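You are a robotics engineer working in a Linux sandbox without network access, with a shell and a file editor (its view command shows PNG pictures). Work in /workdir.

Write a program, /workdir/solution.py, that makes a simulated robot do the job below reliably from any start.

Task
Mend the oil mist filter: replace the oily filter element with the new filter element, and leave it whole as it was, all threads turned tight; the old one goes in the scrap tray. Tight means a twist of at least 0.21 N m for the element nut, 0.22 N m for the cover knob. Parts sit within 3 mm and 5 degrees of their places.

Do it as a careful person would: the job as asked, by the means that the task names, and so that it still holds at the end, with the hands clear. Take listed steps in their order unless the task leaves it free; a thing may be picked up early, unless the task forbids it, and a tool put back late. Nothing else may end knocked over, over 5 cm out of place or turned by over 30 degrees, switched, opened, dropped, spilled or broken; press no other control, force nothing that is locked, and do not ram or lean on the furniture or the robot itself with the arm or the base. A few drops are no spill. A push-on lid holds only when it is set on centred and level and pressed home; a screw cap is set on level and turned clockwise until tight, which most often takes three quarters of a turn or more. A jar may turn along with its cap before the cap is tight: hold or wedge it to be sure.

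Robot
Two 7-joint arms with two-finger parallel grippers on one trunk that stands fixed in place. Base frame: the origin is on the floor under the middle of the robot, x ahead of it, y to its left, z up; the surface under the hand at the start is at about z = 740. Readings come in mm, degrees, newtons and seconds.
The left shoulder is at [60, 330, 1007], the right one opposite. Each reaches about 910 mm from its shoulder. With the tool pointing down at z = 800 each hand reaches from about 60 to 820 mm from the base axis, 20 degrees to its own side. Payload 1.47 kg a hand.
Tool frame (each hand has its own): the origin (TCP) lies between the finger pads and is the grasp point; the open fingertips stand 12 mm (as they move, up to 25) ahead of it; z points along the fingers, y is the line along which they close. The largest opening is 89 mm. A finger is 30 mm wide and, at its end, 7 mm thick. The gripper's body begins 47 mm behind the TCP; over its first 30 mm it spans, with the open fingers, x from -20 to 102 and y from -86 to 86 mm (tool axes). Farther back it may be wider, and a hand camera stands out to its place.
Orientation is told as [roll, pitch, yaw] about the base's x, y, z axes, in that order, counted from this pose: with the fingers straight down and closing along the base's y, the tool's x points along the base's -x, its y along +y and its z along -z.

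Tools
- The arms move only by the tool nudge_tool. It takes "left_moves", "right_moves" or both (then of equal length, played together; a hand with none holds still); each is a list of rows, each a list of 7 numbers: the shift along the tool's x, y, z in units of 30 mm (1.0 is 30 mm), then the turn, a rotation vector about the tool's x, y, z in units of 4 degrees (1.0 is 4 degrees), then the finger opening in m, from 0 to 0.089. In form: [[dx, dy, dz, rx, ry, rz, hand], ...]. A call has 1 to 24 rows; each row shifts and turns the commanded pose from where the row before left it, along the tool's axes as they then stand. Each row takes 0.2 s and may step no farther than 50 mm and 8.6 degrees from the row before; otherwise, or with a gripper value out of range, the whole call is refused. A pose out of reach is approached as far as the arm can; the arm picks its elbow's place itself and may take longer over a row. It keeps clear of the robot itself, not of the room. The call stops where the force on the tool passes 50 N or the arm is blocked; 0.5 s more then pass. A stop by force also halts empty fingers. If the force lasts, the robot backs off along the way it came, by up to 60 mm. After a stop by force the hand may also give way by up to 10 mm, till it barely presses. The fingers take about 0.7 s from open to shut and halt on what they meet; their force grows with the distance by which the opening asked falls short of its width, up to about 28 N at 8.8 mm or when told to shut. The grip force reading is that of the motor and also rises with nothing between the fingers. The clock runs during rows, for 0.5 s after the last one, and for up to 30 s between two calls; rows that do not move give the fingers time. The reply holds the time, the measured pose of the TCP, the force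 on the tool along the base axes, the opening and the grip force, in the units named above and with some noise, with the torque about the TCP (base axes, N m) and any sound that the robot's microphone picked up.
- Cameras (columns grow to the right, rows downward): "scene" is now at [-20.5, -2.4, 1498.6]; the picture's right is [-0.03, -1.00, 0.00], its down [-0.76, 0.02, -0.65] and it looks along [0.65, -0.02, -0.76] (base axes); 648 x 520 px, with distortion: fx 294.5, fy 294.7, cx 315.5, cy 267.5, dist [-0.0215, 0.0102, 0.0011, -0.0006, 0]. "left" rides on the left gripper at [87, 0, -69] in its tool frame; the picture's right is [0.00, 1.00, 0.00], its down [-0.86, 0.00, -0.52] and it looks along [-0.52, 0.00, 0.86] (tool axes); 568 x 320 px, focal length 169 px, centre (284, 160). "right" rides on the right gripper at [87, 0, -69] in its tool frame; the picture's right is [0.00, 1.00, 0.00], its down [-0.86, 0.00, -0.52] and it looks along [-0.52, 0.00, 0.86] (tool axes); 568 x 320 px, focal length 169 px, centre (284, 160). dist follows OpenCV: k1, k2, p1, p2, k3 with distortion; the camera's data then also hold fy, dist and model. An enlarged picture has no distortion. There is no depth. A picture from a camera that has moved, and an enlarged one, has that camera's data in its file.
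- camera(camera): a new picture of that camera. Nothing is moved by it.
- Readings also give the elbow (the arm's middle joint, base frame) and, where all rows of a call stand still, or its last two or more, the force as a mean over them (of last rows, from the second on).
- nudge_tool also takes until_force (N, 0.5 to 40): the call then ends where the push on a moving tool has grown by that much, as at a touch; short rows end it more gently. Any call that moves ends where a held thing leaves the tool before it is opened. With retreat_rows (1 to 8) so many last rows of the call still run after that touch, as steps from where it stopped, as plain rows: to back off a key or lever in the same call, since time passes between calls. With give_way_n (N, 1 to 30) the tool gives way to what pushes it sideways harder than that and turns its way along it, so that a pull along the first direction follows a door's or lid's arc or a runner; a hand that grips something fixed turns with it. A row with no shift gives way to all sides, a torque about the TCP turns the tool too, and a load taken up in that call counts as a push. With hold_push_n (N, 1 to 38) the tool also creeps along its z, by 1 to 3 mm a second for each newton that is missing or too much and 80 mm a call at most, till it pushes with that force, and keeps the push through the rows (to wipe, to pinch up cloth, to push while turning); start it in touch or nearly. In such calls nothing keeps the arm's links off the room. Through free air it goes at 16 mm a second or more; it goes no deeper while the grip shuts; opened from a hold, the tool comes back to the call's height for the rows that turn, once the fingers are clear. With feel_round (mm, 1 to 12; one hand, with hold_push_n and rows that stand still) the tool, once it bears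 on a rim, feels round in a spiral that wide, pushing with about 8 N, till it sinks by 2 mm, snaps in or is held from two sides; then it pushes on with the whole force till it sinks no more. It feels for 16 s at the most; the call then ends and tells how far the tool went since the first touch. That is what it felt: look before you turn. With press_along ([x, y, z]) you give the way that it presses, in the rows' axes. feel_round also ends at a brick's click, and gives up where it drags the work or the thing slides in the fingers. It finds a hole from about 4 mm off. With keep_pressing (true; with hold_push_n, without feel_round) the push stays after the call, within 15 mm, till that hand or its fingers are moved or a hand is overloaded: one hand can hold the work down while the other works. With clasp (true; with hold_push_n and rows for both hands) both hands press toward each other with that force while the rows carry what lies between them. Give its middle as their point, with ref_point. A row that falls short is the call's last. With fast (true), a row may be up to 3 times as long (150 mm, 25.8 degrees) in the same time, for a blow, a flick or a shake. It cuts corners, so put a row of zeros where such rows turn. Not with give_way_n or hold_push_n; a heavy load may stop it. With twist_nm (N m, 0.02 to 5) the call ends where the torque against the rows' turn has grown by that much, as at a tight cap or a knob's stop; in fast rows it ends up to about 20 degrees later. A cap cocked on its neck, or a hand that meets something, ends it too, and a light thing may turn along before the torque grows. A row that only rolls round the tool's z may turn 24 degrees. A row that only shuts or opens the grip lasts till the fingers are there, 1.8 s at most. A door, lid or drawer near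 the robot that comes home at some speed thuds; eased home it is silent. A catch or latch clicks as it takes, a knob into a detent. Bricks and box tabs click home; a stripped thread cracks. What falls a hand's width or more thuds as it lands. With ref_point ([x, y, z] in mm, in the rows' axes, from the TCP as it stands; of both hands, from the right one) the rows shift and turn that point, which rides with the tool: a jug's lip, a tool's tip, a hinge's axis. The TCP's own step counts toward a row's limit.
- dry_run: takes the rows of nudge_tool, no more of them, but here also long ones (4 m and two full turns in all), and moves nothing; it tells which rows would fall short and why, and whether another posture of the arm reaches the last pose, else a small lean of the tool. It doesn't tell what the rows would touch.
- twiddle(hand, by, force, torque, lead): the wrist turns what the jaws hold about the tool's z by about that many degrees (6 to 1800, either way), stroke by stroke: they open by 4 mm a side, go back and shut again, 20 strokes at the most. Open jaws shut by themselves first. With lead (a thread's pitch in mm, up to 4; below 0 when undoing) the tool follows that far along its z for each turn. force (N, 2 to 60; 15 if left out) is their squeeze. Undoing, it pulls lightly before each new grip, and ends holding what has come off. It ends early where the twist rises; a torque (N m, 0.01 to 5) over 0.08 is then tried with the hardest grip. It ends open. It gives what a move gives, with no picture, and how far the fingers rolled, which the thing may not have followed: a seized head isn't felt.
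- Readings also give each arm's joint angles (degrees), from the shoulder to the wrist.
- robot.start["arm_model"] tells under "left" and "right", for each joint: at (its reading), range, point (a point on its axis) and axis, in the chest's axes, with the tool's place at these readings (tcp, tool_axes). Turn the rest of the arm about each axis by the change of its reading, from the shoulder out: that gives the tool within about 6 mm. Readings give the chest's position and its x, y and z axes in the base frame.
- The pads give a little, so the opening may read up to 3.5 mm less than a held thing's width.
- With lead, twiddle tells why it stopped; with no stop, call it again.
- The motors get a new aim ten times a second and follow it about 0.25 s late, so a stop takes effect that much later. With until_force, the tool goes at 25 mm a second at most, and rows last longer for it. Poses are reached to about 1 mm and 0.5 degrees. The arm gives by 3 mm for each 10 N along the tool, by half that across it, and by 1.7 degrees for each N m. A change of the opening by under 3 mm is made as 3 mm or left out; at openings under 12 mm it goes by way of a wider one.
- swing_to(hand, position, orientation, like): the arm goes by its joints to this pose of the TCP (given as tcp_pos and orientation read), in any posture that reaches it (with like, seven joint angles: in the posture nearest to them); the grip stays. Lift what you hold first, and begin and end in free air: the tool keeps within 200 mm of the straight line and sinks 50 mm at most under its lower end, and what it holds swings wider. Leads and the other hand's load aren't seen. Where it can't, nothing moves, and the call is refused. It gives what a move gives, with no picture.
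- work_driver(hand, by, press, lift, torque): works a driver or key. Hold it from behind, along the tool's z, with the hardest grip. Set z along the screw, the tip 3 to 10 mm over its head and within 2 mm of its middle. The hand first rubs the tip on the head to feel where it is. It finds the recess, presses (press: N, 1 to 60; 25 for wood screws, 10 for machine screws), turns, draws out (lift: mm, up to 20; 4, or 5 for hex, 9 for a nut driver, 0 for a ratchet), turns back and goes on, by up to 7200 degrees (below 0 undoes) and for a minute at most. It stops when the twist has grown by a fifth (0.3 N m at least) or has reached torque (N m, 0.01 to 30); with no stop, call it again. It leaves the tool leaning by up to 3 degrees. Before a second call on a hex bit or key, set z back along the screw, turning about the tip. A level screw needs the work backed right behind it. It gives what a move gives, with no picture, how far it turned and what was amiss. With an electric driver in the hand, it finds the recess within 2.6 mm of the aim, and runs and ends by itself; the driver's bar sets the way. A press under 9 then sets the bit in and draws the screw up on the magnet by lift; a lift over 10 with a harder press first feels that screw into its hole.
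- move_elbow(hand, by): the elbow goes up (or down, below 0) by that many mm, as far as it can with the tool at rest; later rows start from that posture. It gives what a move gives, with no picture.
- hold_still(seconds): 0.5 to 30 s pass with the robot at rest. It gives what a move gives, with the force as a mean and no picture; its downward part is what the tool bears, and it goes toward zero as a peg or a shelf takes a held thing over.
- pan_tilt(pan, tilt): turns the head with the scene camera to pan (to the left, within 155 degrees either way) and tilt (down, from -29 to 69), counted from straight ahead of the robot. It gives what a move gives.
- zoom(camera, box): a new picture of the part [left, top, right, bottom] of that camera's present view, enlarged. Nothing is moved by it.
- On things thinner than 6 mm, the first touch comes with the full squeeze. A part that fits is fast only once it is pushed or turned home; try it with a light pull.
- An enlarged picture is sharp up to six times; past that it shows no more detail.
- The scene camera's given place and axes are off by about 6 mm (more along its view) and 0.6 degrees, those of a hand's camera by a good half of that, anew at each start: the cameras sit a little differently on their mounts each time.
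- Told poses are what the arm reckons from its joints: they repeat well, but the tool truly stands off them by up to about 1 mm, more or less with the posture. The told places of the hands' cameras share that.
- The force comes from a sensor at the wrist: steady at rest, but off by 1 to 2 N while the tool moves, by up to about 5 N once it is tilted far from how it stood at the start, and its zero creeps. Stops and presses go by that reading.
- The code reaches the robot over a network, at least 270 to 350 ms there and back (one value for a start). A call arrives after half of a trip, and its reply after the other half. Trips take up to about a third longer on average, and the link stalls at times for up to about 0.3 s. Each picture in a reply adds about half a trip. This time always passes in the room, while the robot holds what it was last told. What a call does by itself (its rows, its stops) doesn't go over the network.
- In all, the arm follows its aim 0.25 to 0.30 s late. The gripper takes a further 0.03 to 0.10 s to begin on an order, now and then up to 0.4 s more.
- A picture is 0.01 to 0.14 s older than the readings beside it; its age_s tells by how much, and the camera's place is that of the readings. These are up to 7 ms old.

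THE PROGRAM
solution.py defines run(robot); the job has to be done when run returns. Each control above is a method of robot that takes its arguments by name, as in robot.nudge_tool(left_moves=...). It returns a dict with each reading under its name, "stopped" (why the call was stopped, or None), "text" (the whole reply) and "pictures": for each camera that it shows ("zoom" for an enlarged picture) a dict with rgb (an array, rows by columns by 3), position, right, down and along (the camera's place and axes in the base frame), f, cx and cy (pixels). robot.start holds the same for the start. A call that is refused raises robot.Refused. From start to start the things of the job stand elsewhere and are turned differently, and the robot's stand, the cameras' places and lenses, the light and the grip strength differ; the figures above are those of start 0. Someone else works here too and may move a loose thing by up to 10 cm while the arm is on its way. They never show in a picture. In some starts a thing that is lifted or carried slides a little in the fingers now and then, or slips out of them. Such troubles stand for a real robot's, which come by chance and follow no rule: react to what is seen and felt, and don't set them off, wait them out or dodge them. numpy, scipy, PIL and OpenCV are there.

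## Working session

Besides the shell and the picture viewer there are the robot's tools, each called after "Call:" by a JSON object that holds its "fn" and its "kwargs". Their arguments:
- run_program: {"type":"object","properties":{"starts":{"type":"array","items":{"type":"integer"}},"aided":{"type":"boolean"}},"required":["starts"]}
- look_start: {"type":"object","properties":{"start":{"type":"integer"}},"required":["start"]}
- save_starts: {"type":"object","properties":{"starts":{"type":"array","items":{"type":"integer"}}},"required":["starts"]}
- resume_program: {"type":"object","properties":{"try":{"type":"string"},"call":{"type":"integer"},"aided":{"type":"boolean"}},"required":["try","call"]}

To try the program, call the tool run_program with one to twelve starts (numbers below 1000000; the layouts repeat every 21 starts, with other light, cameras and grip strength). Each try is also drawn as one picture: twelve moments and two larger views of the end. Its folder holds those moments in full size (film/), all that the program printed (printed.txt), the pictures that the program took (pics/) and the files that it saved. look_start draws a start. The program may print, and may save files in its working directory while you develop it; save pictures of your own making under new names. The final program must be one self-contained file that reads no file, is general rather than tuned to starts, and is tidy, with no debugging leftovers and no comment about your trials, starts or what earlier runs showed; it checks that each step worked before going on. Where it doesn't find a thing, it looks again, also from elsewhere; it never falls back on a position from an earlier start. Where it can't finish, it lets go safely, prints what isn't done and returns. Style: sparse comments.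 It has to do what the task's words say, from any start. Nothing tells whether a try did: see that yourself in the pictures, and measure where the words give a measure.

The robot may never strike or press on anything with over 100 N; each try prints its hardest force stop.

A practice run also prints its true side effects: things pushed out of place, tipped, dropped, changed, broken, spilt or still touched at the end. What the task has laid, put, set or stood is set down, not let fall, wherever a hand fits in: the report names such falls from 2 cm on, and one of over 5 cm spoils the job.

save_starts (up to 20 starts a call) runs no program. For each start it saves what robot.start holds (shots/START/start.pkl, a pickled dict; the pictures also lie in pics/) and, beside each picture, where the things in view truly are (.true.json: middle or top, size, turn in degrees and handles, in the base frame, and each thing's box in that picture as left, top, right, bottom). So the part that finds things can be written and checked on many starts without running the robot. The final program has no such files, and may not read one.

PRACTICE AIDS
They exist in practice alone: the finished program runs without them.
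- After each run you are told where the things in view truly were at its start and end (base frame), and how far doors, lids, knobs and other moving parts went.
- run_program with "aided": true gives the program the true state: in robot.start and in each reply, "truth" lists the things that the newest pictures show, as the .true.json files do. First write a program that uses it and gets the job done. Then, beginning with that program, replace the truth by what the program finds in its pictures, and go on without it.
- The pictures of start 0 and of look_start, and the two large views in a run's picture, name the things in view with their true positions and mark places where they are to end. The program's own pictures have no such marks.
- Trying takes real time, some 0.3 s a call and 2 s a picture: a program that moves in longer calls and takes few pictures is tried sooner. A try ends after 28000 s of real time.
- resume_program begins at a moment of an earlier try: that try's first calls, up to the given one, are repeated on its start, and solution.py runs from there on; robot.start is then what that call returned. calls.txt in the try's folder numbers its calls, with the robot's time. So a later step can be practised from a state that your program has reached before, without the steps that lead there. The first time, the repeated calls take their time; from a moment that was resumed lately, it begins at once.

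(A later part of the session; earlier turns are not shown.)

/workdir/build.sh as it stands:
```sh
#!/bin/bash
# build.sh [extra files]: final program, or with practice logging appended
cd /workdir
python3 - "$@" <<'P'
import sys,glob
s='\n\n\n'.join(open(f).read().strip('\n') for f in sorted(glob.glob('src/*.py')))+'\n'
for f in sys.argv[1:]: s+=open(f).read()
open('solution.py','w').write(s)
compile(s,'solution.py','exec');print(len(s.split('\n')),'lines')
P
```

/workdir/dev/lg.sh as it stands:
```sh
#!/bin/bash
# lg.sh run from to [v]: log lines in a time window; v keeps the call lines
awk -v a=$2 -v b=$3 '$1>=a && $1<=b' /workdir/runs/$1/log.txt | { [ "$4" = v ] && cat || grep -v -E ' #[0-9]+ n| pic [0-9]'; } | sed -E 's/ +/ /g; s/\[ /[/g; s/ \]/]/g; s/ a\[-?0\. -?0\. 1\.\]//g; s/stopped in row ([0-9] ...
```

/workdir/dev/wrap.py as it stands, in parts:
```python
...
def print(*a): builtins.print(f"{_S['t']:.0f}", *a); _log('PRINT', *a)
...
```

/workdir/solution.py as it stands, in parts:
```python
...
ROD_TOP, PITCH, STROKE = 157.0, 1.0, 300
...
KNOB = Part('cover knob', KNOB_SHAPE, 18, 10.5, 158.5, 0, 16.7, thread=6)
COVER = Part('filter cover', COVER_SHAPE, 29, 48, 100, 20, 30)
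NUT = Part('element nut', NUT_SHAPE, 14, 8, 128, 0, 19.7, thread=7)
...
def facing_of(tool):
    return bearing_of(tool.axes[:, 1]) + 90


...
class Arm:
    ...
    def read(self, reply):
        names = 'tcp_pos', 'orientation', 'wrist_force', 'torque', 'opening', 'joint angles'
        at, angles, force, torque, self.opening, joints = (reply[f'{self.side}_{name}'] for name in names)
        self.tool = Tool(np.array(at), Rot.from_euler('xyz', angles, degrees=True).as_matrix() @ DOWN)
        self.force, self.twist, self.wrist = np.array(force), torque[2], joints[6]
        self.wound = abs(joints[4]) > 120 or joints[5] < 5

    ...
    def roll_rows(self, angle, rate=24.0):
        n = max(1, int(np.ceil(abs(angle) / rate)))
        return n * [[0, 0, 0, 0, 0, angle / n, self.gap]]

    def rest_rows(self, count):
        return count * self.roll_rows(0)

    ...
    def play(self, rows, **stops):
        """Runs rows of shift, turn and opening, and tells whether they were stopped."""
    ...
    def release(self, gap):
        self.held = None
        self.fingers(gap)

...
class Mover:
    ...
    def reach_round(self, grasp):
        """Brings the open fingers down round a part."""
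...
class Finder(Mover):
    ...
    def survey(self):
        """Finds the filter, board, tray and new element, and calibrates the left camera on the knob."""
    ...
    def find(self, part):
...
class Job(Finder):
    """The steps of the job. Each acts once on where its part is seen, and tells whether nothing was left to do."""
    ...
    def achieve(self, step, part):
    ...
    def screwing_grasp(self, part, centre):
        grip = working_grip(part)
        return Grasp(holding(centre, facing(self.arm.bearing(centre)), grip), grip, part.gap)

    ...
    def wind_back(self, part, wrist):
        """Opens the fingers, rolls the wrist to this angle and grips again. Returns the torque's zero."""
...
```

```bash
cd /workdir && ./build.sh dev/wrap.py
```

```text
1539 lines
```

Call:
{"fn": "run_program", "kwargs": {"starts": [12,8,3,13,17,15,16,19,21,23,26,28], "aided": true}}

```text
start 12: the program ran to its end; ended at 937 s after 426 calls; force stops 0; side effects: none; picture: runs/012_start12/film.png
truly, at the start (base frame, mm): new filter element middle [776.0, -28.0, 780.0], turned 13.0 degrees; pressure disc middle [640.0, 130.0, 866.0], turned -90.0 degrees; filter cover middle [640.0, 130.0, 850.0], turned -90.0 degrees; element nut middle [640.0, 130.0, 878.0], turned -90.0 degrees; cover knob middle [640.0, 130.0, 908.0], turned -90.0 degrees; oily filter element middle [640.0, 130.0, 832.0], turned -90.0 degrees; scrap top [585.0, -140.0, 754.0], turned -90.0 degrees
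truly, at the end (base frame, mm): new filter element middle [639.0, 131.0, 832.0], turned -9.0 degrees; pressure disc middle [639.0, 131.0, 866.0], turned -90.0 degrees; filter cover middle [639.0, 130.0, 850.0], turned -120.0 degrees; element nut middle [640.0, 131.0, 878.0], turned -96.0 degrees; cover knob middle [640.0, 131.0, 908.0], turned 101.0 degrees; oily filter element middle [585.0, -139.0, 784.0], turned -53.0 degrees; scrap top [585.0, -140.0, 754.0], turned -90.0 degrees
931 The filter is mended.

start 8: the program ran to its end; ended at 885 s after 411 calls; force stops 0; side effects: none; picture: runs/012_start8/film.png
truly, at the start (base frame, mm): new filter element middle [815.0, -27.0, 780.0], turned 41.0 degrees; pressure disc middle [690.0, 180.0, 866.0], turned -90.0 degrees; filter cover middle [690.0, 180.0, 850.0], turned -90.0 degrees; element nut middle [690.0, 180.0, 878.0], turned -90.0 degrees; cover knob middle [690.0, 180.0, 908.0], turned -90.0 degrees; oily filter element middle [690.0, 180.0, 832.0], turned -90.0 degrees; scrap top [646.0, 16.0, 754.0], turned 25.0 degrees; mist filter housing middle [690.0, 180.0, 828.0], turned -90.0 degrees
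truly, at the end (base frame, mm): new filter element middle [690.0, 181.0, 832.0], turned 68.0 degrees; pressure disc middle [689.0, 181.0, 866.0], turned -75.0 degrees; filter cover middle [689.0, 181.0, 850.0], turned -118.0 degrees; element nut middle [689.0, 181.0, 878.0], turned -45.0 degrees; cover knob middle [689.0, 181.0, 908.0], turned 109.0 degrees; oily filter element middle [645.0, 17.0, 784.0], turned -104.0 degrees; scrap top [646.0, 17.0, 754.0], turned 25.0 degrees
351 pressure disc: it slipped out of the fingers
880 The filter is mended.

start 3: the program ran to its end; ended at 912 s after 436 calls; force stops 0; side effects: none; picture: runs/012_start3/film.png
truly, at the start (base frame, mm): new filter element middle [731.0, -13.0, 780.0], turned 150.0 degrees; pressure disc middle [590.0, 180.0, 866.0], turned -90.0 degrees; filter cover middle [590.0, 180.0, 850.0], turned -90.0 degrees; element nut middle [590.0, 180.0, 878.0], turned -90.0 degrees; cover knob middle [590.0, 180.0, 908.0], turned -90.0 degrees; oily filter element middle [590.0, 180.0, 832.0], turned -90.0 degrees; scrap top [535.0, -90.0, 754.0], turned -90.0 degrees; scrap tray middle [535.0, -90.0, 767.0], turned -90.0 degrees; mist filter housing middle [590.0, 180.0, 828.0], turned -90.0 degrees
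truly, at the end (base frame, mm): new filter element middle [590.0, 181.0, 832.0], turned 161.0 degrees; pressure disc middle [589.0, 180.0, 866.0], turned -90.0 degrees; filter cover middle [589.0, 180.0, 850.0], turned -120.0 degrees; element nut middle [590.0, 180.0, 878.0], turned 139.0 degrees; cover knob middle [590.0, 180.0, 908.0], turned 109.0 degrees; oily filter element middle [538.0, -89.0, 784.0], turned -130.0 degrees; scrap top [535.0, -90.0, 754.0], turned -90.0 degrees
907 The filter is mended.

start 13: the program ran to its end; ended at 912 s after 434 calls; force stops 0; side effects: none; picture: runs/012_start13/film.png
truly, at the start (base frame, mm): new filter element middle [845.0, 8.0, 780.0], turned 107.0 degrees; pressure disc middle [690.0, 180.0, 866.0], turned -90.0 degrees; filter cover middle [690.0, 180.0, 850.0], turned -90.0 degrees; element nut middle [690.0, 180.0, 878.0], turned -90.0 degrees; cover knob middle [690.0, 180.0, 908.0], turned -90.0 degrees; oily filter element middle [690.0, 180.0, 832.0], turned -90.0 degrees; scrap top [635.0, -90.0, 754.0], turned -90.0 degrees; scrap tray middle [635.0, -90.0, 767.0], turned -90.0 degrees
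truly, at the end (base frame, mm): new filter element middle [690.0, 180.0, 832.0], turned 86.0 degrees; pressure disc middle [690.0, 180.0, 866.0], turned -91.0 degrees; filter cover middle [690.0, 181.0, 850.0], turned -120.0 degrees; element nut middle [690.0, 181.0, 878.0], turned -1.0 degrees; cover knob middle [690.0, 181.0, 908.0], turned 101.0 degrees; oily filter element middle [636.0, -89.0, 784.0], turned -113.0 degrees; scrap top [635.0, -90.0, 754.0], turned -90.0 degrees
906 The filter is mended.

start 17: the program ran to its end; ended at 924 s after 448 calls; force stops 0; side effects: none; picture: runs/012_start17/film.png
truly, at the start (base frame, mm): new filter element middle [817.0, -60.0, 780.0], turned -133.0 degrees; pressure disc middle [690.0, 130.0, 866.0], turned -90.0 degrees; filter cover middle [690.0, 130.0, 850.0], turned -90.0 degrees; element nut middle [690.0, 130.0, 878.0], turned -90.0 degrees; cover knob middle [690.0, 130.0, 908.0], turned -90.0 degrees; oily filter element middle [690.0, 130.0, 832.0], turned -90.0 degrees; scrap top [635.0, -46.0, 754.0], turned -118.0 degrees
truly, at the end (base frame, mm): new filter element middle [690.0, 130.0, 832.0], turned -112.0 degrees; pressure disc middle [690.0, 129.0, 866.0], turned -90.0 degrees; filter cover middle [690.0, 129.0, 850.0], turned -120.0 degrees; element nut middle [690.0, 130.0, 878.0], turned 15.0 degrees; cover knob middle [690.0, 130.0, 908.0], turned 105.0 degrees; oily filter element middle [635.0, -47.0, 784.0], turned -105.0 degrees; scrap top [635.0, -46.0, 754.0], turned -118.0 degrees
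404 new element: the fingers met something on the way to it
918 The filter is mended.

start 15: the program ran to its end; ended at 914 s after 432 calls; force stops 0; side effects: none; picture: runs/012_start15/film.png
truly, at the start (base frame, mm): new filter element middle [728.0, -3.0, 780.0], turned 134.0 degrees; pressure disc middle [640.0, 130.0, 866.0], turned -90.0 degrees; filter cover middle [640.0, 130.0, 850.0], turned -90.0 degrees; element nut middle [640.0, 130.0, 878.0], turned -90.0 degrees; cover knob middle [640.0, 130.0, 908.0], turned -90.0 degrees; oily filter element middle [640.0, 130.0, 832.0], turned -90.0 degrees; scrap top [585.0, -140.0, 754.0], turned -90.0 degrees; scrap tray middle [585.0, -140.0, 767.0], turned -90.0 degrees
truly, at the end (base frame, mm): new filter element middle [640.0, 130.0, 832.0], turned 141.0 degrees; pressure disc middle [641.0, 130.0, 866.0], turned -90.0 degrees; filter cover middle [640.0, 130.0, 850.0], turned -120.0 degrees; element nut middle [640.0, 130.0, 878.0], turned 18.0 degrees; cover knob middle [640.0, 130.0, 908.0], turned 100.0 degrees; oily filter element middle [589.0, -139.0, 784.0], turned -51.0 degrees; scrap top [585.0, -140.0, 754.0], turned -90.0 degrees
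908 The filter is mended.

start 16: the program ran to its end; ended at 987 s after 485 calls; force stops 0; side effects: none; picture: runs/012_start16/film.png
truly, at the start (base frame, mm): new filter element middle [790.0, 14.0, 780.0], turned 146.0 degrees; pressure disc middle [690.0, 180.0, 866.0], turned -90.0 degrees; filter cover middle [690.0, 180.0, 850.0], turned -90.0 degrees; element nut middle [690.0, 180.0, 878.0], turned -90.0 degrees; cover knob middle [690.0, 180.0, 908.0], turned -90.0 degrees; oily filter element middle [690.0, 180.0, 832.0], turned -90.0 degrees; scrap top [635.0, -90.0, 754.0], turned -90.0 degrees
truly, at the end (base frame, mm): new filter element middle [690.0, 180.0, 832.0], turned 126.0 degrees; pressure disc middle [689.0, 180.0, 866.0], turned -92.0 degrees; filter cover middle [690.0, 180.0, 850.0], turned -122.0 degrees; element nut middle [690.0, 180.0, 878.0], turned -23.0 degrees; cover knob middle [690.0, 180.0, 908.0], turned 106.0 degrees; oily filter element middle [635.0, -89.0, 784.0], turned -116.0 degrees; scrap top [635.0, -90.0, 754.0], turned -90.0 degrees
294 element nut: it slipped out of the fingers
980 The filter is mended.

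start 19: the program ran to its end; ended at 855 s after 397 calls; force stops 0; side effects: none; picture: runs/012_start19/film.png
truly, at the start (base frame, mm): new filter element middle [749.0, -76.0, 780.0], turned -84.0 degrees; pressure disc middle [640.0, 130.0, 866.0], turned -90.0 degrees; filter cover middle [640.0, 130.0, 850.0], turned -90.0 degrees; element nut middle [640.0, 130.0, 878.0], turned -90.0 degrees; cover knob middle [640.0, 130.0, 908.0], turned -90.0 degrees; oily filter element middle [640.0, 130.0, 832.0], turned -90.0 degrees; scrap top [585.0, -140.0, 754.0], turned -90.0 degrees; scrap tray middle [585.0, -140.0, 767.0], turned -90.0 degrees
truly, at the end (base frame, mm): new filter element middle [639.0, 131.0, 832.0], turned -102.0 degrees; pressure disc middle [639.0, 130.0, 866.0], turned -90.0 degrees; filter cover middle [639.0, 131.0, 850.0], turned -120.0 degrees; element nut middle [639.0, 131.0, 878.0], turned 39.0 degrees; cover knob middle [639.0, 131.0, 908.0], turned 104.0 degrees; oily filter element middle [581.0, -138.0, 784.0], turned -53.0 degrees; scrap top [585.0, -140.0, 754.0], turned -90.0 degrees
850 The filter is mended.

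start 21: the program ran to its end; ended at 880 s after 417 calls; force stops 0; side effects: none; picture: runs/012_start21/film.png
truly, at the start (base frame, mm): new filter element middle [687.0, -18.0, 780.0], turned 30.0 degrees; pressure disc middle [590.0, 180.0, 866.0], turned -90.0 degrees; filter cover middle [590.0, 180.0, 850.0], turned -90.0 degrees; element nut middle [590.0, 180.0, 878.0], turned -90.0 degrees; cover knob middle [590.0, 180.0, 908.0], turned -90.0 degrees; oily filter element middle [590.0, 180.0, 832.0], turned -90.0 degrees; scrap top [535.0, -90.0, 754.0], turned -90.0 degrees
truly, at the end (base frame, mm): new filter element middle [589.0, 181.0, 832.0], turned 43.0 degrees; pressure disc middle [590.0, 181.0, 866.0], turned -90.0 degrees; filter cover middle [589.0, 181.0, 850.0], turned -120.0 degrees; element nut middle [590.0, 181.0, 878.0], turned 3.0 degrees; cover knob middle [590.0, 181.0, 908.0], turned 114.0 degrees; oily filter element middle [533.0, -89.0, 784.0], turned 169.0 degrees; scrap top [535.0, -90.0, 754.0], turned -90.0 degrees
875 The filter is mended.

start 23: the program ran to its end; ended at 965 s after 458 calls; force stops 0; side effects: none; picture: runs/012_start23/film.png
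truly, at the start (base frame, mm): new filter element middle [765.0, -29.0, 780.0], turned 76.0 degrees; pressure disc middle [640.0, 130.0, 866.0], turned -90.0 degrees; filter cover middle [640.0, 130.0, 850.0], turned -90.0 degrees; element nut middle [640.0, 130.0, 878.0], turned -90.0 degrees; cover knob middle [640.0, 130.0, 908.0], turned -90.0 degrees; oily filter element middle [640.0, 130.0, 832.0], turned -90.0 degrees; scrap top [585.0, -140.0, 754.0], turned -90.0 degrees; scrap tray middle [585.0, -140.0, 767.0], turned -90.0 degrees
truly, at the end (base frame, mm): new filter element middle [639.0, 130.0, 832.0], turned 53.0 degrees; pressure disc middle [639.0, 130.0, 866.0], turned -90.0 degrees; filter cover middle [639.0, 130.0, 850.0], turned -121.0 degrees; element nut middle [640.0, 130.0, 878.0], turned -34.0 degrees; cover knob middle [640.0, 130.0, 908.0], turned 106.0 degrees; oily filter element middle [584.0, -139.0, 784.0], turned -52.0 degrees; scrap top [585.0, -140.0, 754.0], turned -90.0 degrees
960 The filter is mended.

start 26: the program ran to its end; ended at 920 s after 431 calls; force stops 0; side effects: none; picture: runs/012_start26/film.png
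truly, at the start (base frame, mm): new filter element middle [691.0, 147.0, 780.0], turned -95.0 degrees; pressure disc middle [590.0, 180.0, 866.0], turned -90.0 degrees; filter cover middle [590.0, 180.0, 850.0], turned -90.0 degrees; element nut middle [590.0, 180.0, 878.0], turned -90.0 degrees; cover knob middle [590.0, 180.0, 908.0], turned -90.0 degrees; oily filter element middle [590.0, 180.0, 832.0], turned -90.0 degrees; scrap top [535.0, -90.0, 754.0], turned -90.0 degrees; scrap tray middle [535.0, -90.0, 767.0], turned -90.0 degrees
truly, at the end (base frame, mm): new filter element middle [589.0, 180.0, 832.0], turned -94.0 degrees; pressure disc middle [589.0, 180.0, 866.0], turned -90.0 degrees; filter cover middle [589.0, 180.0, 850.0], turned -119.0 degrees; element nut middle [589.0, 180.0, 878.0], turned 20.0 degrees; cover knob middle [589.0, 180.0, 908.0], turned 100.0 degrees; oily filter element middle [534.0, -89.0, 784.0], turned -130.0 degrees; scrap top [535.0, -90.0, 754.0], turned -90.0 degrees
915 The filter is mended.

start 28: the program ran to its end; ended at 904 s after 426 calls; force stops 0; side effects: none; picture: runs/012_start28/film.png
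truly, at the start (base frame, mm): new filter element middle [729.0, -124.0, 780.0], turned 20.0 degrees; pressure disc middle [590.0, 80.0, 866.0], turned -90.0 degrees; filter cover middle [590.0, 80.0, 850.0], turned -90.0 degrees; element nut middle [590.0, 80.0, 878.0], turned -90.0 degrees; cover knob middle [590.0, 80.0, 908.0], turned -90.0 degrees; oily filter element middle [590.0, 80.0, 832.0], turned -90.0 degrees; scrap top [539.0, -106.0, 754.0], turned -73.0 degrees; mist filter housing middle [590.0, 80.0, 828.0], turned -90.0 degrees; scrap tray middle [539.0, -106.0, 767.0], turned -73.0 degrees; mist filter kit board middle [620.0, 80.0, 749.0], turned -90.0 degrees
truly, at the end (base frame, mm): new filter element middle [590.0, 82.0, 832.0], turned -3.0 degrees; pressure disc middle [591.0, 81.0, 866.0], turned -90.0 degrees; filter cover middle [590.0, 81.0, 850.0], turned -77.0 degrees; element nut middle [590.0, 81.0, 878.0], turned -33.0 degrees; cover knob middle [590.0, 81.0, 908.0], turned 115.0 degrees; oily filter element middle [540.0, -103.0, 784.0], turned 178.0 degrees; scrap top [539.0, -105.0, 754.0], turned -73.0 degrees
898 The filter is mended.
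```

```bash
cd /workdir; cp -r src /tmp/src_012; W=150 dev/lg.sh 012_start17 385 440; grep -E "choose_grasp filter cover|choose_place|insert T|TRUE" runs/012_start19/log.txt | grep -E "cover |insert|choose_place" | grep -v knob | sed -E 's/ +/ /g' | cut -c1-220; grep -h "nip_up.*->" runs/012_*/log.txt | awk '{print $5}' | tr '\n' ' '
```

```text
 387.1 < put_down -> True
 387.1 > find oily element
 387.1 > unwind 
 387.1 > confirm oily element P[635.6 -46.6 784.]
 387.1 = choose_grasp oily element P[635.6 -46.6 784.] True -> G(T[635.6 -46.6 813.] b-3 t30 [-14.5 -0. 25.1] p30 gap62) TRUE [635.0, -47.0, 835.0] ya
 389.0 score 0.51 P[634.6 -46.8 784.]
 389.0 < confirm -> P[634.6 -46.8 784.] TRUE [635.0, -47.0, 784.0] yaw-105.0 tilt0 @389.0
 389.0 < find -> P[634.6 -46.8 784.] TRUE [635.0, -47.0, 784.0] yaw-105.0 tilt0 @389.0
 389.0 > locate_tray 
 391.9 > achieve . new element
 391.9 > find new element
 391.9 > unwind 
 391.9 > confirm new element P[818. -70. 780.]
 391.9 = choose_grasp new element P[818. -70. 780.] True -> G(T[818. -70. 811.] b-13 t50 [-23.7 -0. 19.9] p50 gap62) TRUE [817.0, -60.0, 780.0] yaw-13
 397.6 = feel 855.44 -> False at [817. -70.5 854.6] f[-1.5 -0.1 0.4]
 397.6 score 0.54 P[816.1 -60.2 780.]
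 397.6 < confirm -> P[816.1 -60.2 780.] TRUE [817.0, -60.0, 780.0] yaw-133.0 tilt0 @397.6
 397.6 < find -> P[816.1 -60.2 780.] TRUE [817.0, -60.0, 780.0] yaw-133.0 tilt0 @397.6
 397.6 = choose_grasp new element P[816.1 -60.2 780.] True -> G(T[816.1 -60.2 811.] b-27 t40 [-19.9 -0. 23.7] p40 gap62) TRUE [817.0, -60.0, 780.0] ya
 397.6 > pick new element G(T[816.1 -60.2 811.] b-27 t40 [-19.9 -0. 23.7] p40 gap62)
 397.6 > reach_round G(T[816.1 -60.2 811.] b-27 t40 [-19.9 -0. 23.7] p40 gap62)
 404.5 = feel 811.00 -> True at [815.6 -60.4 835.] f[-1. -0.4 1.2]
 404.5 PRINT new element: the fingers met something on the way to it
 404.5 > let_go 
 408.0 > find new element
 408.0 > unwind 
 408.0 > confirm new element P[816.1 -60.2 780.]
 408.0 = choose_grasp new element P[816.1 -60.2 780.] True -> G(T[816.1 -60.2 811.] b-27 t40 [-19.9 -0. 23.7] p40 gap62) TRUE [817.0, -60.0, 780.0] ya
 412.4 = feel 855.96 -> False at [814.8 -60.1 855.4] f[-1.2 -0.1 0.3]
 412.4 score 0.00 P[812.3 -49.4 780.]
 412.4 > search new element
 415.9 = resting_poses . new element [..] 3 -> (P[842. -18. 780.] a[-0. -0. -1.] P[594. 466. 773.] a[1. 0. 0.] P[286. 142. 763.] a[-0.1 0.99 0.]) TRUE
 425.1 > examine new element [842. -18. 780.]
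 425.1 = any_pose (.) new element [842. -18. 780.] 25 -> P[840.6 -15.4 783.2] a[-0.02 0.01 1.] TRUE [843.0, -15.0, 780.0] yaw-133.0 tilt0 @425.1
 425.1 score 0.44 P[840.6 -15.4 783.2] a[-0.02 0.01 1.]
 432.2 = any_pose (. . .) new element [842. -18. 780.] 25 -> P[841.8 -16.1 780.8] a[-0.02 0.01 1.] TRUE [843.0, -15.0, 780.0] yaw-133.0 tilt0 @432.2
 432.2 score 0.47 P[841.8 -16.1 780.8] a[-0.02 0.01 1.]
 432.2 < examine -> P[841.8 -16.1 780.] TRUE [843.0, -15.0, 780.0] yaw-133.0 tilt0 @432.2
 432.2 < search -> P[841.8 -16.1 780.] TRUE [843.0, -15.0, 780.0] yaw-133.0 tilt0 @432.2
 432.2 < find -> P[841.8 -16.1 780.] TRUE [843.0, -15.0, 780.0] yaw-133.0 tilt0 @432.2
 432.2 = choose_grasp new element P[841.8 -16.1 780.] True -> G(T[841.8 -16.1 811.] b-9 t50 [-23.7 -0. 19.9] p50 gap62) TRUE [843.0, -15.0, 780.0] yaw
 432.2 > pick new element G(T[841.8 -16.1 811.] b-9 t50 [-23.7 -0. 19.9] p50 gap62)
 432.2 > reach_round G(T[841.8 -16.1 811.] b-9 t50 [-23.7 -0. 19.9] p50 gap62)
 130.7 = choose_place [..] [..] -> ([580. 260. 750.] -7.67)
 156.3 = choose_grasp filter cover P[639.6 130.7 849.5] a[0. 0. 1.] True -> G(T[639.6 130.7 879.5] b-19 t20 [-10.3 -0. 28.2] p20 gap84) TRUE [640.0, 131.0, 850.0] yaw-90.0 tilt0 @156.3
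 176.7 = choose_place [..] [..] -> ([560. 0. 750.] -33.42)
 195.5 = choose_grasp filter cover P[560. 0. 798.] a[0. 0. 1.] True -> G(T[560. -0. 828.] b-3 t20 [-10.3 -0. 28.2] p20 gap84) TRUE [560.0, 0.0, 819.0] yaw-104.0 tilt0 @184.9
 198.1 = choose_grasp filter cover P[560.4 0.1 798. ] a[0. 0. 1.] True -> G(T[560.4 0.1 828. ] b-3 t20 [-10.3 -0. 28.2] p20 gap84) TRUE [560.0, 0.0, 798.0] yaw-104.0 tilt0 @198.1
 288.0 = choose_place [..] [..] -> ([660. 320. 750.] -0.95)
 328.5 = choose_place [..] [..] -> ([560. 360. 750.] 3.43)
 376.4 = choose_place [..] [..] -> ([ 583.75 -137.5 754. ] -11.75)
 423.8 > insert T[639.2 131.2 862.3] b-49 t30 15
 468.3 > insert T[639.7 130.6 887.3] b-19 t-0 15
 511.8 > insert T[639. 131.1 905.4] b121 t-0 6
 647.8 = choose_grasp filter cover P[560.4 0.1 798. ] a[0. 0. 1.] True -> G(T[560.4 0.1 828. ] b-3 t20 [-10.3 -0. 28.2] p20 gap84) TRUE [560.0, 0.0, 798.0] yaw-104.0 tilt0 @647.8
 651.8 = choose_grasp filter cover P[560.2 -0.3 798. ] a[0. 0. 1.] True -> G(T[560.2 -0.3 828. ] b-3 t20 [-10.3 -0. 28.2] p20 gap84) TRUE [560.0, 0.0, 798.0] yaw-104.0 tilt0 @651.8
 671.2 > insert T[639.6 130.6 880.6] b-19 t20 15
 718.8 > insert T[639. 131.4 931.6] b121 t0 6
0.27 0.36 0.28 0.39 0.26 0.37 0.23 0.26 0.31 0.27 0.41 0.33 0.37 0.26 0.30 0.22 0.27 0.35 0.28 0.32 0.26 0.35 0.28 0.36 0.32 0.33 
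```

View /workdir/runs/012_start17/film.png

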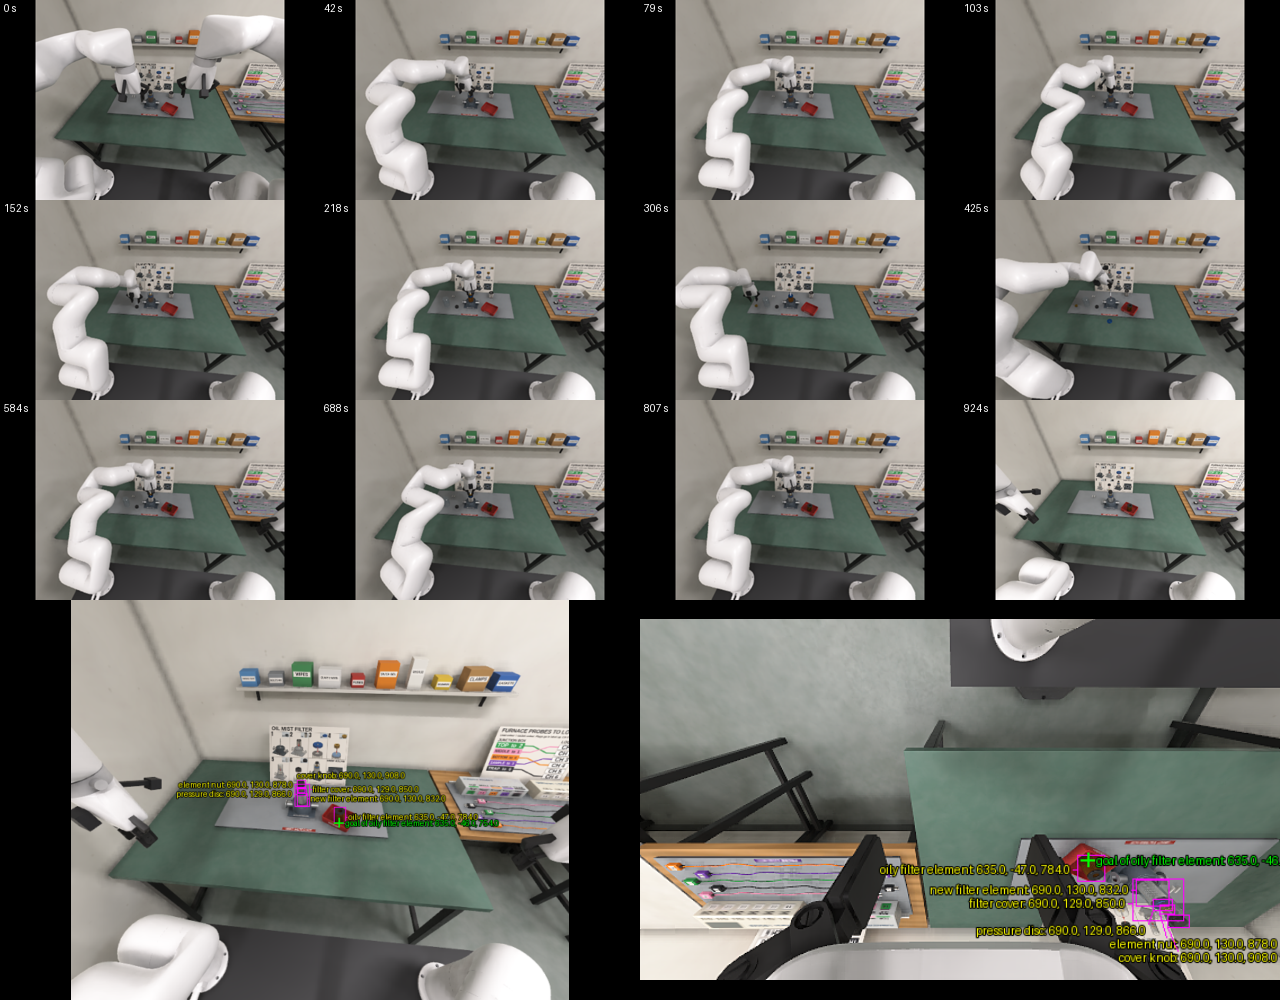

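```bash
cd /workdir && for r in 012_start12 012_start13 012_start21 012_start16; do echo $r; awk '/> nip_up element/{p=1} p&&/ #[0-9]+ n/{for(i=1;i<=NF;i++) if($i=="tq") printf "%s/%s ", $(i+1), $(i+3)} /< nip_up/{if(p) print "\n", $0; p=0}' runs/$r/log.txt | cut -c1-420;  grep -E "< (tighten|find)" runs/$r/log.txt | grep -A1 "tighten" | head -2 | sed -E 's/ +/ /g'; done
```

```text
012_start12
-0.01/37.6 0.01/27.6 0.19/27.6 0.14/28.0 0.13/28.0 0.16/28.0 0.07/27.6 0.14/27.6 0.15/27.6 0.18/27.6 0.16/27.6 0.25/28.0 0.2/28.0 0.2/28.0 0.16/28.0 0.04/27.6 0.09/27.6 0.14/27.6 0.26/27.6 0.12/28.0 0.24/28.0 0.11/28.0 0.17/28.0 0.12/27.6 0.18/27.6 0.24/27.6 
  697.1    < nip_up -> 0.27 TRUE [640.0, 130.0, 884.0] yaw8.0 tilt0 @576.9
012_start13
-0.01/37.6 -0.01/27.6 0.14/27.6 0.18/27.6 0.18/27.6 0.16/28.0 0.1/28.0 0.11/28.0 0.12/27.6 0.14/27.6 0.21/27.2 0.23/27.6 0.17/27.6 0.2/28.0 0.24/28.0 0.13/28.0 0.11/28.0 0.1/27.6 0.13/27.6 0.21/27.6 0.27/27.6 0.15/28.0 0.21/28.0 0.09/28.0 0.17/28.0 0.12/27.6 
  676.4    < nip_up -> 0.28 TRUE [690.0, 180.0, 884.0] yaw103.0 tilt0 @559.4
012_start21
0.0/37.5 0.02/28.1 0.11/28.1 0.15/28.1 0.12/28.1 0.07/28.1 0.07/27.6 0.11/27.6 0.19/27.6 0.19/27.6 0.26/27.6 0.26/28.1 0.17/28.1 0.18/28.1 0.14/28.1 0.09/27.6 0.21/27.6 0.22/27.6 0.22/27.6 0.23/28.1 0.19/28.1 0.14/28.1 0.06/28.1 0.06/27.6 0.1/27.6 0.14/27.6 
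  672.6    < nip_up -> 0.26 TRUE [590.0, 180.0, 884.0] yaw105.0 tilt0 @546.7
012_start16
0.01/37.4 0.02/28.1 0.11/28.1 0.17/28.1 0.11/28.1 0.15/28.1 0.15/28.1 0.06/27.7 0.12/27.7 0.19/27.7 0.19/27.7 0.19/27.7 0.18/28.1 0.16/28.1 0.2/28.1 0.16/28.1 0.14/27.7 0.19/27.7 0.22/27.7 0.2/27.7 0.24/28.1 0.17/28.1 0.18/28.1 0.19/28.1 0.03/27.7 0.05/27.7 
  684.7    < nip_up -> 0.23 TRUE [690.0, 180.0, 884.0] yaw82.0 tilt0 @564.0
0.01/37.4 0.0/27.7 0.21/28.1 0.24/28.1 0.16/28.1 0.13/28.1 0.14/27.7 0.19/27.7 0.27/27.7 0.24/27.7 0.23/28.1 0.2/28.1 0.18/28.1 0.12/28.1 0.05/27.7 0.17/27.7 0.18/27.7 0.2/27.7 0.2/28.1 0.17/28.1 0.14/28.1 0.12/28.1 0.09/27.7 0.22/27.7 0.21/27.7 0.26/27.7 
  726.8    < nip_up -> 0.26 TRUE [690.0, 180.0, 884.0] yaw82.0 tilt0 @564.0
```

```bash
cd /workdir && head -c 1500 runs/012_start21/calls.txt; echo; grep -c . runs/012_start21/calls.txt; grep -o "grasp_force[^,]*" runs/012_start21/calls.txt | head; for r in runs/01[12]_*; do echo -n "$r "; grep -h "nip_up ->" $r/log.txt | awk '{printf "%s ", $5}'; echo; done
```

```text
1 0.9 s nudge_tool
2 3.7 s nudge_tool
3 7.3 s swing_to
4 8.8 s nudge_tool
5 9.1 s camera
6 10.5 s nudge_tool
7 10.8 s camera
8 11.3 s zoom
9 11.7 s zoom
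10 12.2 s zoom
11 12.6 s zoom
12 22.4 s nudge_tool
13 22.6 s camera
14 25.1 s nudge_tool
15 25.4 s zoom
16 27.9 s nudge_tool
17 29.9 s nudge_tool
18 30.2 s zoom
19 32.4 s nudge_tool
20 32.7 s zoom
21 35.9 s nudge_tool
22 36.2 s zoom
23 38.9 s nudge_tool
24 40.8 s nudge_tool
25 41.1 s zoom
26 43.4 s nudge_tool
27 46.3 s nudge_tool
28 48.9 s nudge_tool
29 50.4 s nudge_tool
30 54.2 s nudge_tool
31 58.2 s nudge_tool
32 60.0 s nudge_tool
33 63.8 s nudge_tool
34 67.7 s nudge_tool
35 68.9 s nudge_tool
36 72.8 s nudge_tool
37 76.6 s nudge_tool
38 78.1 s nudge_tool
39 81.9 s nudge_tool
40 85.8 s nudge_tool
41 87.5 s nudge_tool
42 91.4 s nudge_tool
43 95.3 s nudge_tool
44 96.5 s nudge_tool
45 100.3 s nudge_tool
46 102.0 s nudge_tool
47 103.0 s nudge_tool
48 106.9 s nudge_tool
49 108.1 s nudge_tool
50 112.0 s nudge_tool
51 113.6 s nudge_tool
52 114.7 s nudge_tool
53 118.5 s nudge_tool
54 120.0 s nudge_tool
55 123.8 s nudge_tool
56 125.4 s nudge_tool
57 127.1 s nudge_tool
58 128.6 s nudge_tool
59 129.6 s dry_run
60 135.1 s nudge_tool
61 138.7 s nudge_tool
62 139.0 s zoom
63 141.1 s nudge_tool
64 143.1 s nudge_tool
65 145.2 s nudge_tool
66 146.7 s nudge_tool
67 147.9 s nudge_tool
68 149.4 s nudge_tool
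69 149.8 s dry_run
70 151.3 s nudge_tool
71 151.6 s zoom
72 152.2 s dry_run
73 154.7 s nudge_tool
74 155.0 s zoom
75 155.8 s dry_run
76 158
417
runs/011_start1 0.30 0.35 
runs/011_start10 0.25 0.31 
runs/011_start11 0.26 0.33 
runs/011_start12 
runs/011_start13 0.28 0.52 
runs/011_start14 0.29 0.38 
runs/011_start3 0.25 0.32 
runs/011_start4 0.27 0.45 
runs/011_start6 0.29 0.38 
runs/011_start7 0.31 0.36 
runs/011_start8 
runs/011_start9 0.30 0.34 
runs/012_start12 0.27 0.36 
runs/012_start13 0.28 0.39 
runs/012_start15 0.26 0.37 
runs/012_start16 0.23 0.26 0.31 
runs/012_start17 0.27 0.41 
runs/012_start19 0.33 0.37 
runs/012_start21 0.26 0.30 
runs/012_start23 0.22 0.27 0.35 
runs/012_start26 0.28 0.32 
runs/012_start28 0.26 0.35 
runs/012_start3 0.28 0.36 
runs/012_start8 0.32 0.33 
```

```bash
cd /workdir && cat > dev/x1.py <<'E'


def _exp(robot):
    job = Job(robot); job.survey()
    for part in (KNOB, COVER): job.achieve(job.remove, part)
    pose = job.find(NUT); arm = job.arm
    job.reach_round(job.screwing_grasp(NUT, pose.centre))
    out = open('exp.txt', 'w')
    def yaw(tag, zero=0):
        tq = arm.twist - zero
        r = robot.camera(camera='left')
        o = [o for o in r['truth'] if o['name'] == 'element nut']
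        builtins.print(tag, f"hand {facing_of(arm.tool):.1f} tq {tq:.2f} tq2 {r.get('left_torque', [0,0,9])[2] - zero:.2f} op {arm.opening} gf {r.get('left_grasp_force')} yaw {o[0]['yaw'] if o else None}", file=out, flush=True)
    def back(tag, n):
        zero = job.wind_back(NUT, 0); yaw(tag + ' grip', zero)
        for k in range(n):
            arm.play(arm.roll_rows(-2) + arm.rest_rows(2)); yaw(tag, zero)
    yaw('start')
    back('undo0', 10)
    arm.play(arm.roll_rows(-90) + arm.rest_rows(1)); yaw('loose')
    zero = job.wind_back(NUT, 150); yaw('regrip', zero)
    arm.play(arm.roll_rows(STROKE, 12.5), twist_nm=0.15); yaw('stopped', zero)
    zero = job.wind_back(NUT, arm.wrist + 90 if arm.wrist < -60 else arm.wrist + 15); yaw('nip grip', zero)
    for step in range(24):
        arm.play(arm.roll_rows(3) + arm.rest_rows(2)); yaw('nip', zero)
    arm.release(NUT.gap); yaw('released', zero)
    back('undo1', 10)
    arm.release(NUT.gap); yaw('released', zero)
    r = robot.twiddle(hand='left', by=120, force=60, torque=0.3); arm.read(r); arm.aim = arm.tool
    builtins.print([l for l in r['text'].split('\n') if not l.startswith(('left', 'right', 'chest', 'head'))], file=out, flush=True); yaw('twiddled')
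    back('undo2', 10)
    arm.release(NUT.gap)
_run = _exp
E
cp solution.py /tmp/solution_012.py; ./build.sh dev/wrap.py dev/x1.py
```

```text
1572 lines
```

Call:
{"fn": "run_program", "kwargs": {"starts": [16,23,21,19,10,3,28,15], "aided": true}}

```text
start 16: the program ran to its end; ended at 354 s after 234 calls; force stops 0; side effects: none; picture: runs/013_start16/film.png
truly, at the start (base frame, mm): new filter element middle [790.0, 14.0, 780.0], turned 146.0 degrees; pressure disc middle [690.0, 180.0, 866.0], turned -90.0 degrees; filter cover middle [690.0, 180.0, 850.0], turned -90.0 degrees; element nut middle [690.0, 180.0, 878.0], turned -90.0 degrees; cover knob middle [690.0, 180.0, 908.0], turned -90.0 degrees; oily filter element middle [690.0, 180.0, 832.0], turned -90.0 degrees; scrap top [635.0, -90.0, 754.0], turned -90.0 degrees
truly, at the end (base frame, mm): new filter element middle [790.0, 14.0, 780.0], turned 146.0 degrees; pressure disc middle [690.0, 180.0, 866.0], turned -90.0 degrees; filter cover middle [639.0, 420.0, 798.0], turned -68.0 degrees; element nut middle [690.0, 180.0, 878.0], turned -87.0 degrees; cover knob middle [660.0, 320.0, 760.0], turned 6.0 degrees; oily filter element middle [690.0, 180.0, 832.0], turned -90.0 degrees; scrap top [635.0, -90.0, 754.0], turned -90.0 degrees; mist filter housing middle [690.0, 180.0, 828.0], turned -90.0 degrees; mist filter kit board middle [720.0, 180.0, 749.0], turned -90.0 degrees; mist filter leaflet middle [990.0, 180.0, 873.0], turned -90.0 degrees; scrap tray middle [635.0, -90.0, 767.0], turned -90.0 degrees

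start 23: the program ran to its end; ended at 376 s after 236 calls; force stops 0; side effects: none; picture: runs/013_start23/film.png
truly, at the start (base frame, mm): new filter element middle [765.0, -29.0, 780.0], turned 76.0 degrees; pressure disc middle [640.0, 130.0, 866.0], turned -90.0 degrees; filter cover middle [640.0, 130.0, 850.0], turned -90.0 degrees; element nut middle [640.0, 130.0, 878.0], turned -90.0 degrees; cover knob middle [640.0, 130.0, 908.0], turned -90.0 degrees; oily filter element middle [640.0, 130.0, 832.0], turned -90.0 degrees; scrap top [585.0, -140.0, 754.0], turned -90.0 degrees; scrap tray middle [585.0, -140.0, 767.0], turned -90.0 degrees
truly, at the end (base frame, mm): new filter element middle [765.0, -29.0, 780.0], turned 76.0 degrees; pressure disc middle [640.0, 130.0, 866.0], turned -90.0 degrees; filter cover middle [560.0, -1.0, 798.0], turned -104.0 degrees; element nut middle [640.0, 130.0, 878.0], turned -85.0 degrees; cover knob middle [580.0, 259.0, 760.0], turned 7.0 degrees; oily filter element middle [640.0, 130.0, 832.0], turned -90.0 degrees; scrap top [585.0, -140.0, 754.0], turned -90.0 degrees; mist filter housing middle [640.0, 130.0, 828.0], turned -90.0 degrees; mist filter kit board middle [670.0, 130.0, 749.0], turned -90.0 degrees; mist filter leaflet middle [940.0, 130.0, 873.0], turned -90.0 degrees; scrap tray middle [585.0, -140.0, 767.0], turned -90.0 degrees

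start 21: the program ran to its end; ended at 358 s after 234 calls; force stops 0; side effects: none; picture: runs/013_start21/film.png
truly, at the start (base frame, mm): new filter element middle [687.0, -18.0, 780.0], turned 30.0 degrees; pressure disc middle [590.0, 180.0, 866.0], turned -90.0 degrees; filter cover middle [590.0, 180.0, 850.0], turned -90.0 degrees; element nut middle [590.0, 180.0, 878.0], turned -90.0 degrees; cover knob middle [590.0, 180.0, 908.0], turned -90.0 degrees; oily filter element middle [590.0, 180.0, 832.0], turned -90.0 degrees; scrap top [535.0, -90.0, 754.0], turned -90.0 degrees
truly, at the end (base frame, mm): new filter element middle [687.0, -18.0, 780.0], turned 30.0 degrees; pressure disc middle [590.0, 180.0, 866.0], turned -89.0 degrees; filter cover middle [581.0, 39.0, 798.0], turned -103.0 degrees; element nut middle [590.0, 180.0, 878.0], turned -79.0 degrees; cover knob middle [601.0, 320.0, 760.0], turned 12.0 degrees; oily filter element middle [590.0, 180.0, 832.0], turned -90.0 degrees; scrap top [535.0, -90.0, 754.0], turned -90.0 degrees; mist filter housing middle [590.0, 180.0, 828.0], turned -90.0 degrees; mist filter kit board middle [620.0, 180.0, 749.0], turned -90.0 degrees; mist filter leaflet middle [890.0, 180.0, 873.0], turned -90.0 degrees; scrap tray middle [535.0, -90.0, 767.0], turned -90.0 degrees

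start 19: the program ran to its end; ended at 366 s after 236 calls; force stops 0; side effects: none; picture: runs/013_start19/film.png
truly, at the start (base frame, mm): new filter element middle [749.0, -76.0, 780.0], turned -84.0 degrees; pressure disc middle [640.0, 130.0, 866.0], turned -90.0 degrees; filter cover middle [640.0, 130.0, 850.0], turned -90.0 degrees; element nut middle [640.0, 130.0, 878.0], turned -90.0 degrees; cover knob middle [640.0, 130.0, 908.0], turned -90.0 degrees; oily filter element middle [640.0, 130.0, 832.0], turned -90.0 degrees; scrap top [585.0, -140.0, 754.0], turned -90.0 degrees; scrap tray middle [585.0, -140.0, 767.0], turned -90.0 degrees
truly, at the end (base frame, mm): new filter element middle [749.0, -76.0, 780.0], turned -84.0 degrees; pressure disc middle [640.0, 131.0, 866.0], turned -89.0 degrees; filter cover middle [560.0, 0.0, 798.0], turned -104.0 degrees; element nut middle [640.0, 130.0, 878.0], turned -82.0 degrees; cover knob middle [580.0, 260.0, 760.0], turned 7.0 degrees; oily filter element middle [640.0, 131.0, 832.0], turned -89.0 degrees; scrap top [585.0, -140.0, 754.0], turned -90.0 degrees; mist filter housing middle [640.0, 130.0, 828.0], turned -90.0 degrees; mist filter kit board middle [670.0, 130.0, 749.0], turned -90.0 degrees; mist filter leaflet middle [940.0, 130.0, 873.0], turned -90.0 degrees; scrap tray middle [585.0, -140.0, 767.0], turned -90.0 degrees

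start 10: the program ran to its end; ended at 410 s after 240 calls; force stops 0; side effects: none; picture: runs/013_start10/film.png
truly, at the start (base frame, mm): new filter element middle [691.0, -56.0, 780.0], turned -114.0 degrees; pressure disc middle [690.0, 80.0, 866.0], turned -90.0 degrees; filter cover middle [690.0, 80.0, 850.0], turned -90.0 degrees; element nut middle [690.0, 80.0, 878.0], turned -90.0 degrees; cover knob middle [690.0, 80.0, 908.0], turned -90.0 degrees; oily filter element middle [690.0, 80.0, 832.0], turned -90.0 degrees; scrap top [635.0, -190.0, 754.0], turned -90.0 degrees
truly, at the end (base frame, mm): new filter element middle [691.0, -56.0, 780.0], turned -114.0 degrees; pressure disc middle [690.0, 80.0, 866.0], turned -90.0 degrees; filter cover middle [662.0, 318.0, 798.0], turned -72.0 degrees; element nut middle [690.0, 80.0, 878.0], turned -85.0 degrees; cover knob middle [640.0, 218.0, 760.0], turned 5.0 degrees; oily filter element middle [690.0, 80.0, 832.0], turned -90.0 degrees; scrap top [635.0, -190.0, 754.0], turned -90.0 degrees; mist filter housing middle [690.0, 80.0, 828.0], turned -90.0 degrees; mist filter kit board middle [720.0, 80.0, 749.0], turned -90.0 degrees; mist filter leaflet middle [990.0, 80.0, 873.0], turned -90.0 degrees; scrap tray middle [635.0, -190.0, 767.0], turned -90.0 degrees
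196 filter cover: something is in the way

start 3: the program ran to its end; ended at 360 s after 234 calls; force stops 0; side effects: none; picture: runs/013_start3/film.png
truly, at the start (base frame, mm): new filter element middle [731.0, -13.0, 780.0], turned 150.0 degrees; pressure disc middle [590.0, 180.0, 866.0], turned -90.0 degrees; filter cover middle [590.0, 180.0, 850.0], turned -90.0 degrees; element nut middle [590.0, 180.0, 878.0], turned -90.0 degrees; cover knob middle [590.0, 180.0, 908.0], turned -90.0 degrees; oily filter element middle [590.0, 180.0, 832.0], turned -90.0 degrees; scrap top [535.0, -90.0, 754.0], turned -90.0 degrees; scrap tray middle [535.0, -90.0, 767.0], turned -90.0 degrees; mist filter housing middle [590.0, 180.0, 828.0], turned -90.0 degrees
truly, at the end (base frame, mm): new filter element middle [731.0, -13.0, 780.0], turned 150.0 degrees; pressure disc middle [590.0, 180.0, 866.0], turned -89.0 degrees; filter cover middle [659.0, 300.0, 798.0], turned -77.0 degrees; element nut middle [590.0, 180.0, 878.0], turned -85.0 degrees; cover knob middle [581.0, 40.0, 760.0], turned -15.0 degrees; oily filter element middle [590.0, 180.0, 832.0], turned -90.0 degrees; scrap top [535.0, -90.0, 754.0], turned -90.0 degrees; mist filter housing middle [590.0, 180.0, 828.0], turned -90.0 degrees; mist filter kit board middle [620.0, 180.0, 749.0], turned -90.0 degrees; mist filter leaflet middle [890.0, 180.0, 873.0], turned -90.0 degrees; scrap tray middle [535.0, -90.0, 767.0], turned -90.0 degrees

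start 28: the program ran to its end; ended at 376 s after 235 calls; force stops 0; side effects: none; picture: runs/013_start28/film.png
truly, at the start (base frame, mm): new filter element middle [729.0, -124.0, 780.0], turned 20.0 degrees; pressure disc middle [590.0, 80.0, 866.0], turned -90.0 degrees; filter cover middle [590.0, 80.0, 850.0], turned -90.0 degrees; element nut middle [590.0, 80.0, 878.0], turned -90.0 degrees; cover knob middle [590.0, 80.0, 908.0], turned -90.0 degrees; oily filter element middle [590.0, 80.0, 832.0], turned -90.0 degrees; scrap top [539.0, -106.0, 754.0], turned -73.0 degrees; mist filter housing middle [590.0, 80.0, 828.0], turned -90.0 degrees; scrap tray middle [539.0, -106.0, 767.0], turned -73.0 degrees; mist filter kit board middle [620.0, 80.0, 749.0], turned -90.0 degrees
truly, at the end (base frame, mm): new filter element middle [729.0, -124.0, 780.0], turned 20.0 degrees; pressure disc middle [590.0, 80.0, 866.0], turned -90.0 degrees; filter cover middle [661.0, 220.0, 798.0], turned -75.0 degrees; element nut middle [590.0, 80.0, 878.0], turned -88.0 degrees; cover knob middle [561.0, 220.0, 760.0], turned 18.0 degrees; oily filter element middle [590.0, 80.0, 832.0], turned -90.0 degrees; scrap top [539.0, -106.0, 754.0], turned -73.0 degrees; mist filter housing middle [590.0, 80.0, 828.0], turned -90.0 degrees; mist filter kit board middle [620.0, 80.0, 749.0], turned -90.0 degrees; scrap tray middle [539.0, -106.0, 767.0], turned -73.0 degrees; mist filter leaflet middle [890.0, 80.0, 873.0], turned -90.0 degrees

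start 15: the program ran to its end; ended at 374 s after 234 calls; force stops 0; side effects: none; picture: runs/013_start15/film.png
truly, at the start (base frame, mm): new filter element middle [728.0, -3.0, 780.0], turned 134.0 degrees; pressure disc middle [640.0, 130.0, 866.0], turned -90.0 degrees; filter cover middle [640.0, 130.0, 850.0], turned -90.0 degrees; element nut middle [640.0, 130.0, 878.0], turned -90.0 degrees; cover knob middle [640.0, 130.0, 908.0], turned -90.0 degrees; oily filter element middle [640.0, 130.0, 832.0], turned -90.0 degrees; scrap top [585.0, -140.0, 754.0], turned -90.0 degrees; scrap tray middle [585.0, -140.0, 767.0], turned -90.0 degrees
truly, at the end (base frame, mm): new filter element middle [728.0, -3.0, 780.0], turned 134.0 degrees; pressure disc middle [640.0, 130.0, 866.0], turned -90.0 degrees; filter cover middle [561.0, -1.0, 798.0], turned -105.0 degrees; element nut middle [640.0, 130.0, 878.0], turned -87.0 degrees; cover knob middle [580.0, 259.0, 760.0], turned 7.0 degrees; oily filter element middle [640.0, 130.0, 832.0], turned -90.0 degrees; scrap top [585.0, -140.0, 754.0], turned -90.0 degrees; mist filter housing middle [640.0, 130.0, 828.0], turned -90.0 degrees; mist filter kit board middle [670.0, 130.0, 749.0], turned -90.0 degrees; mist filter leaflet middle [943.0, 133.0, 873.0], turned -90.0 degrees; scrap tray middle [585.0, -140.0, 767.0], turned -90.0 degrees
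```

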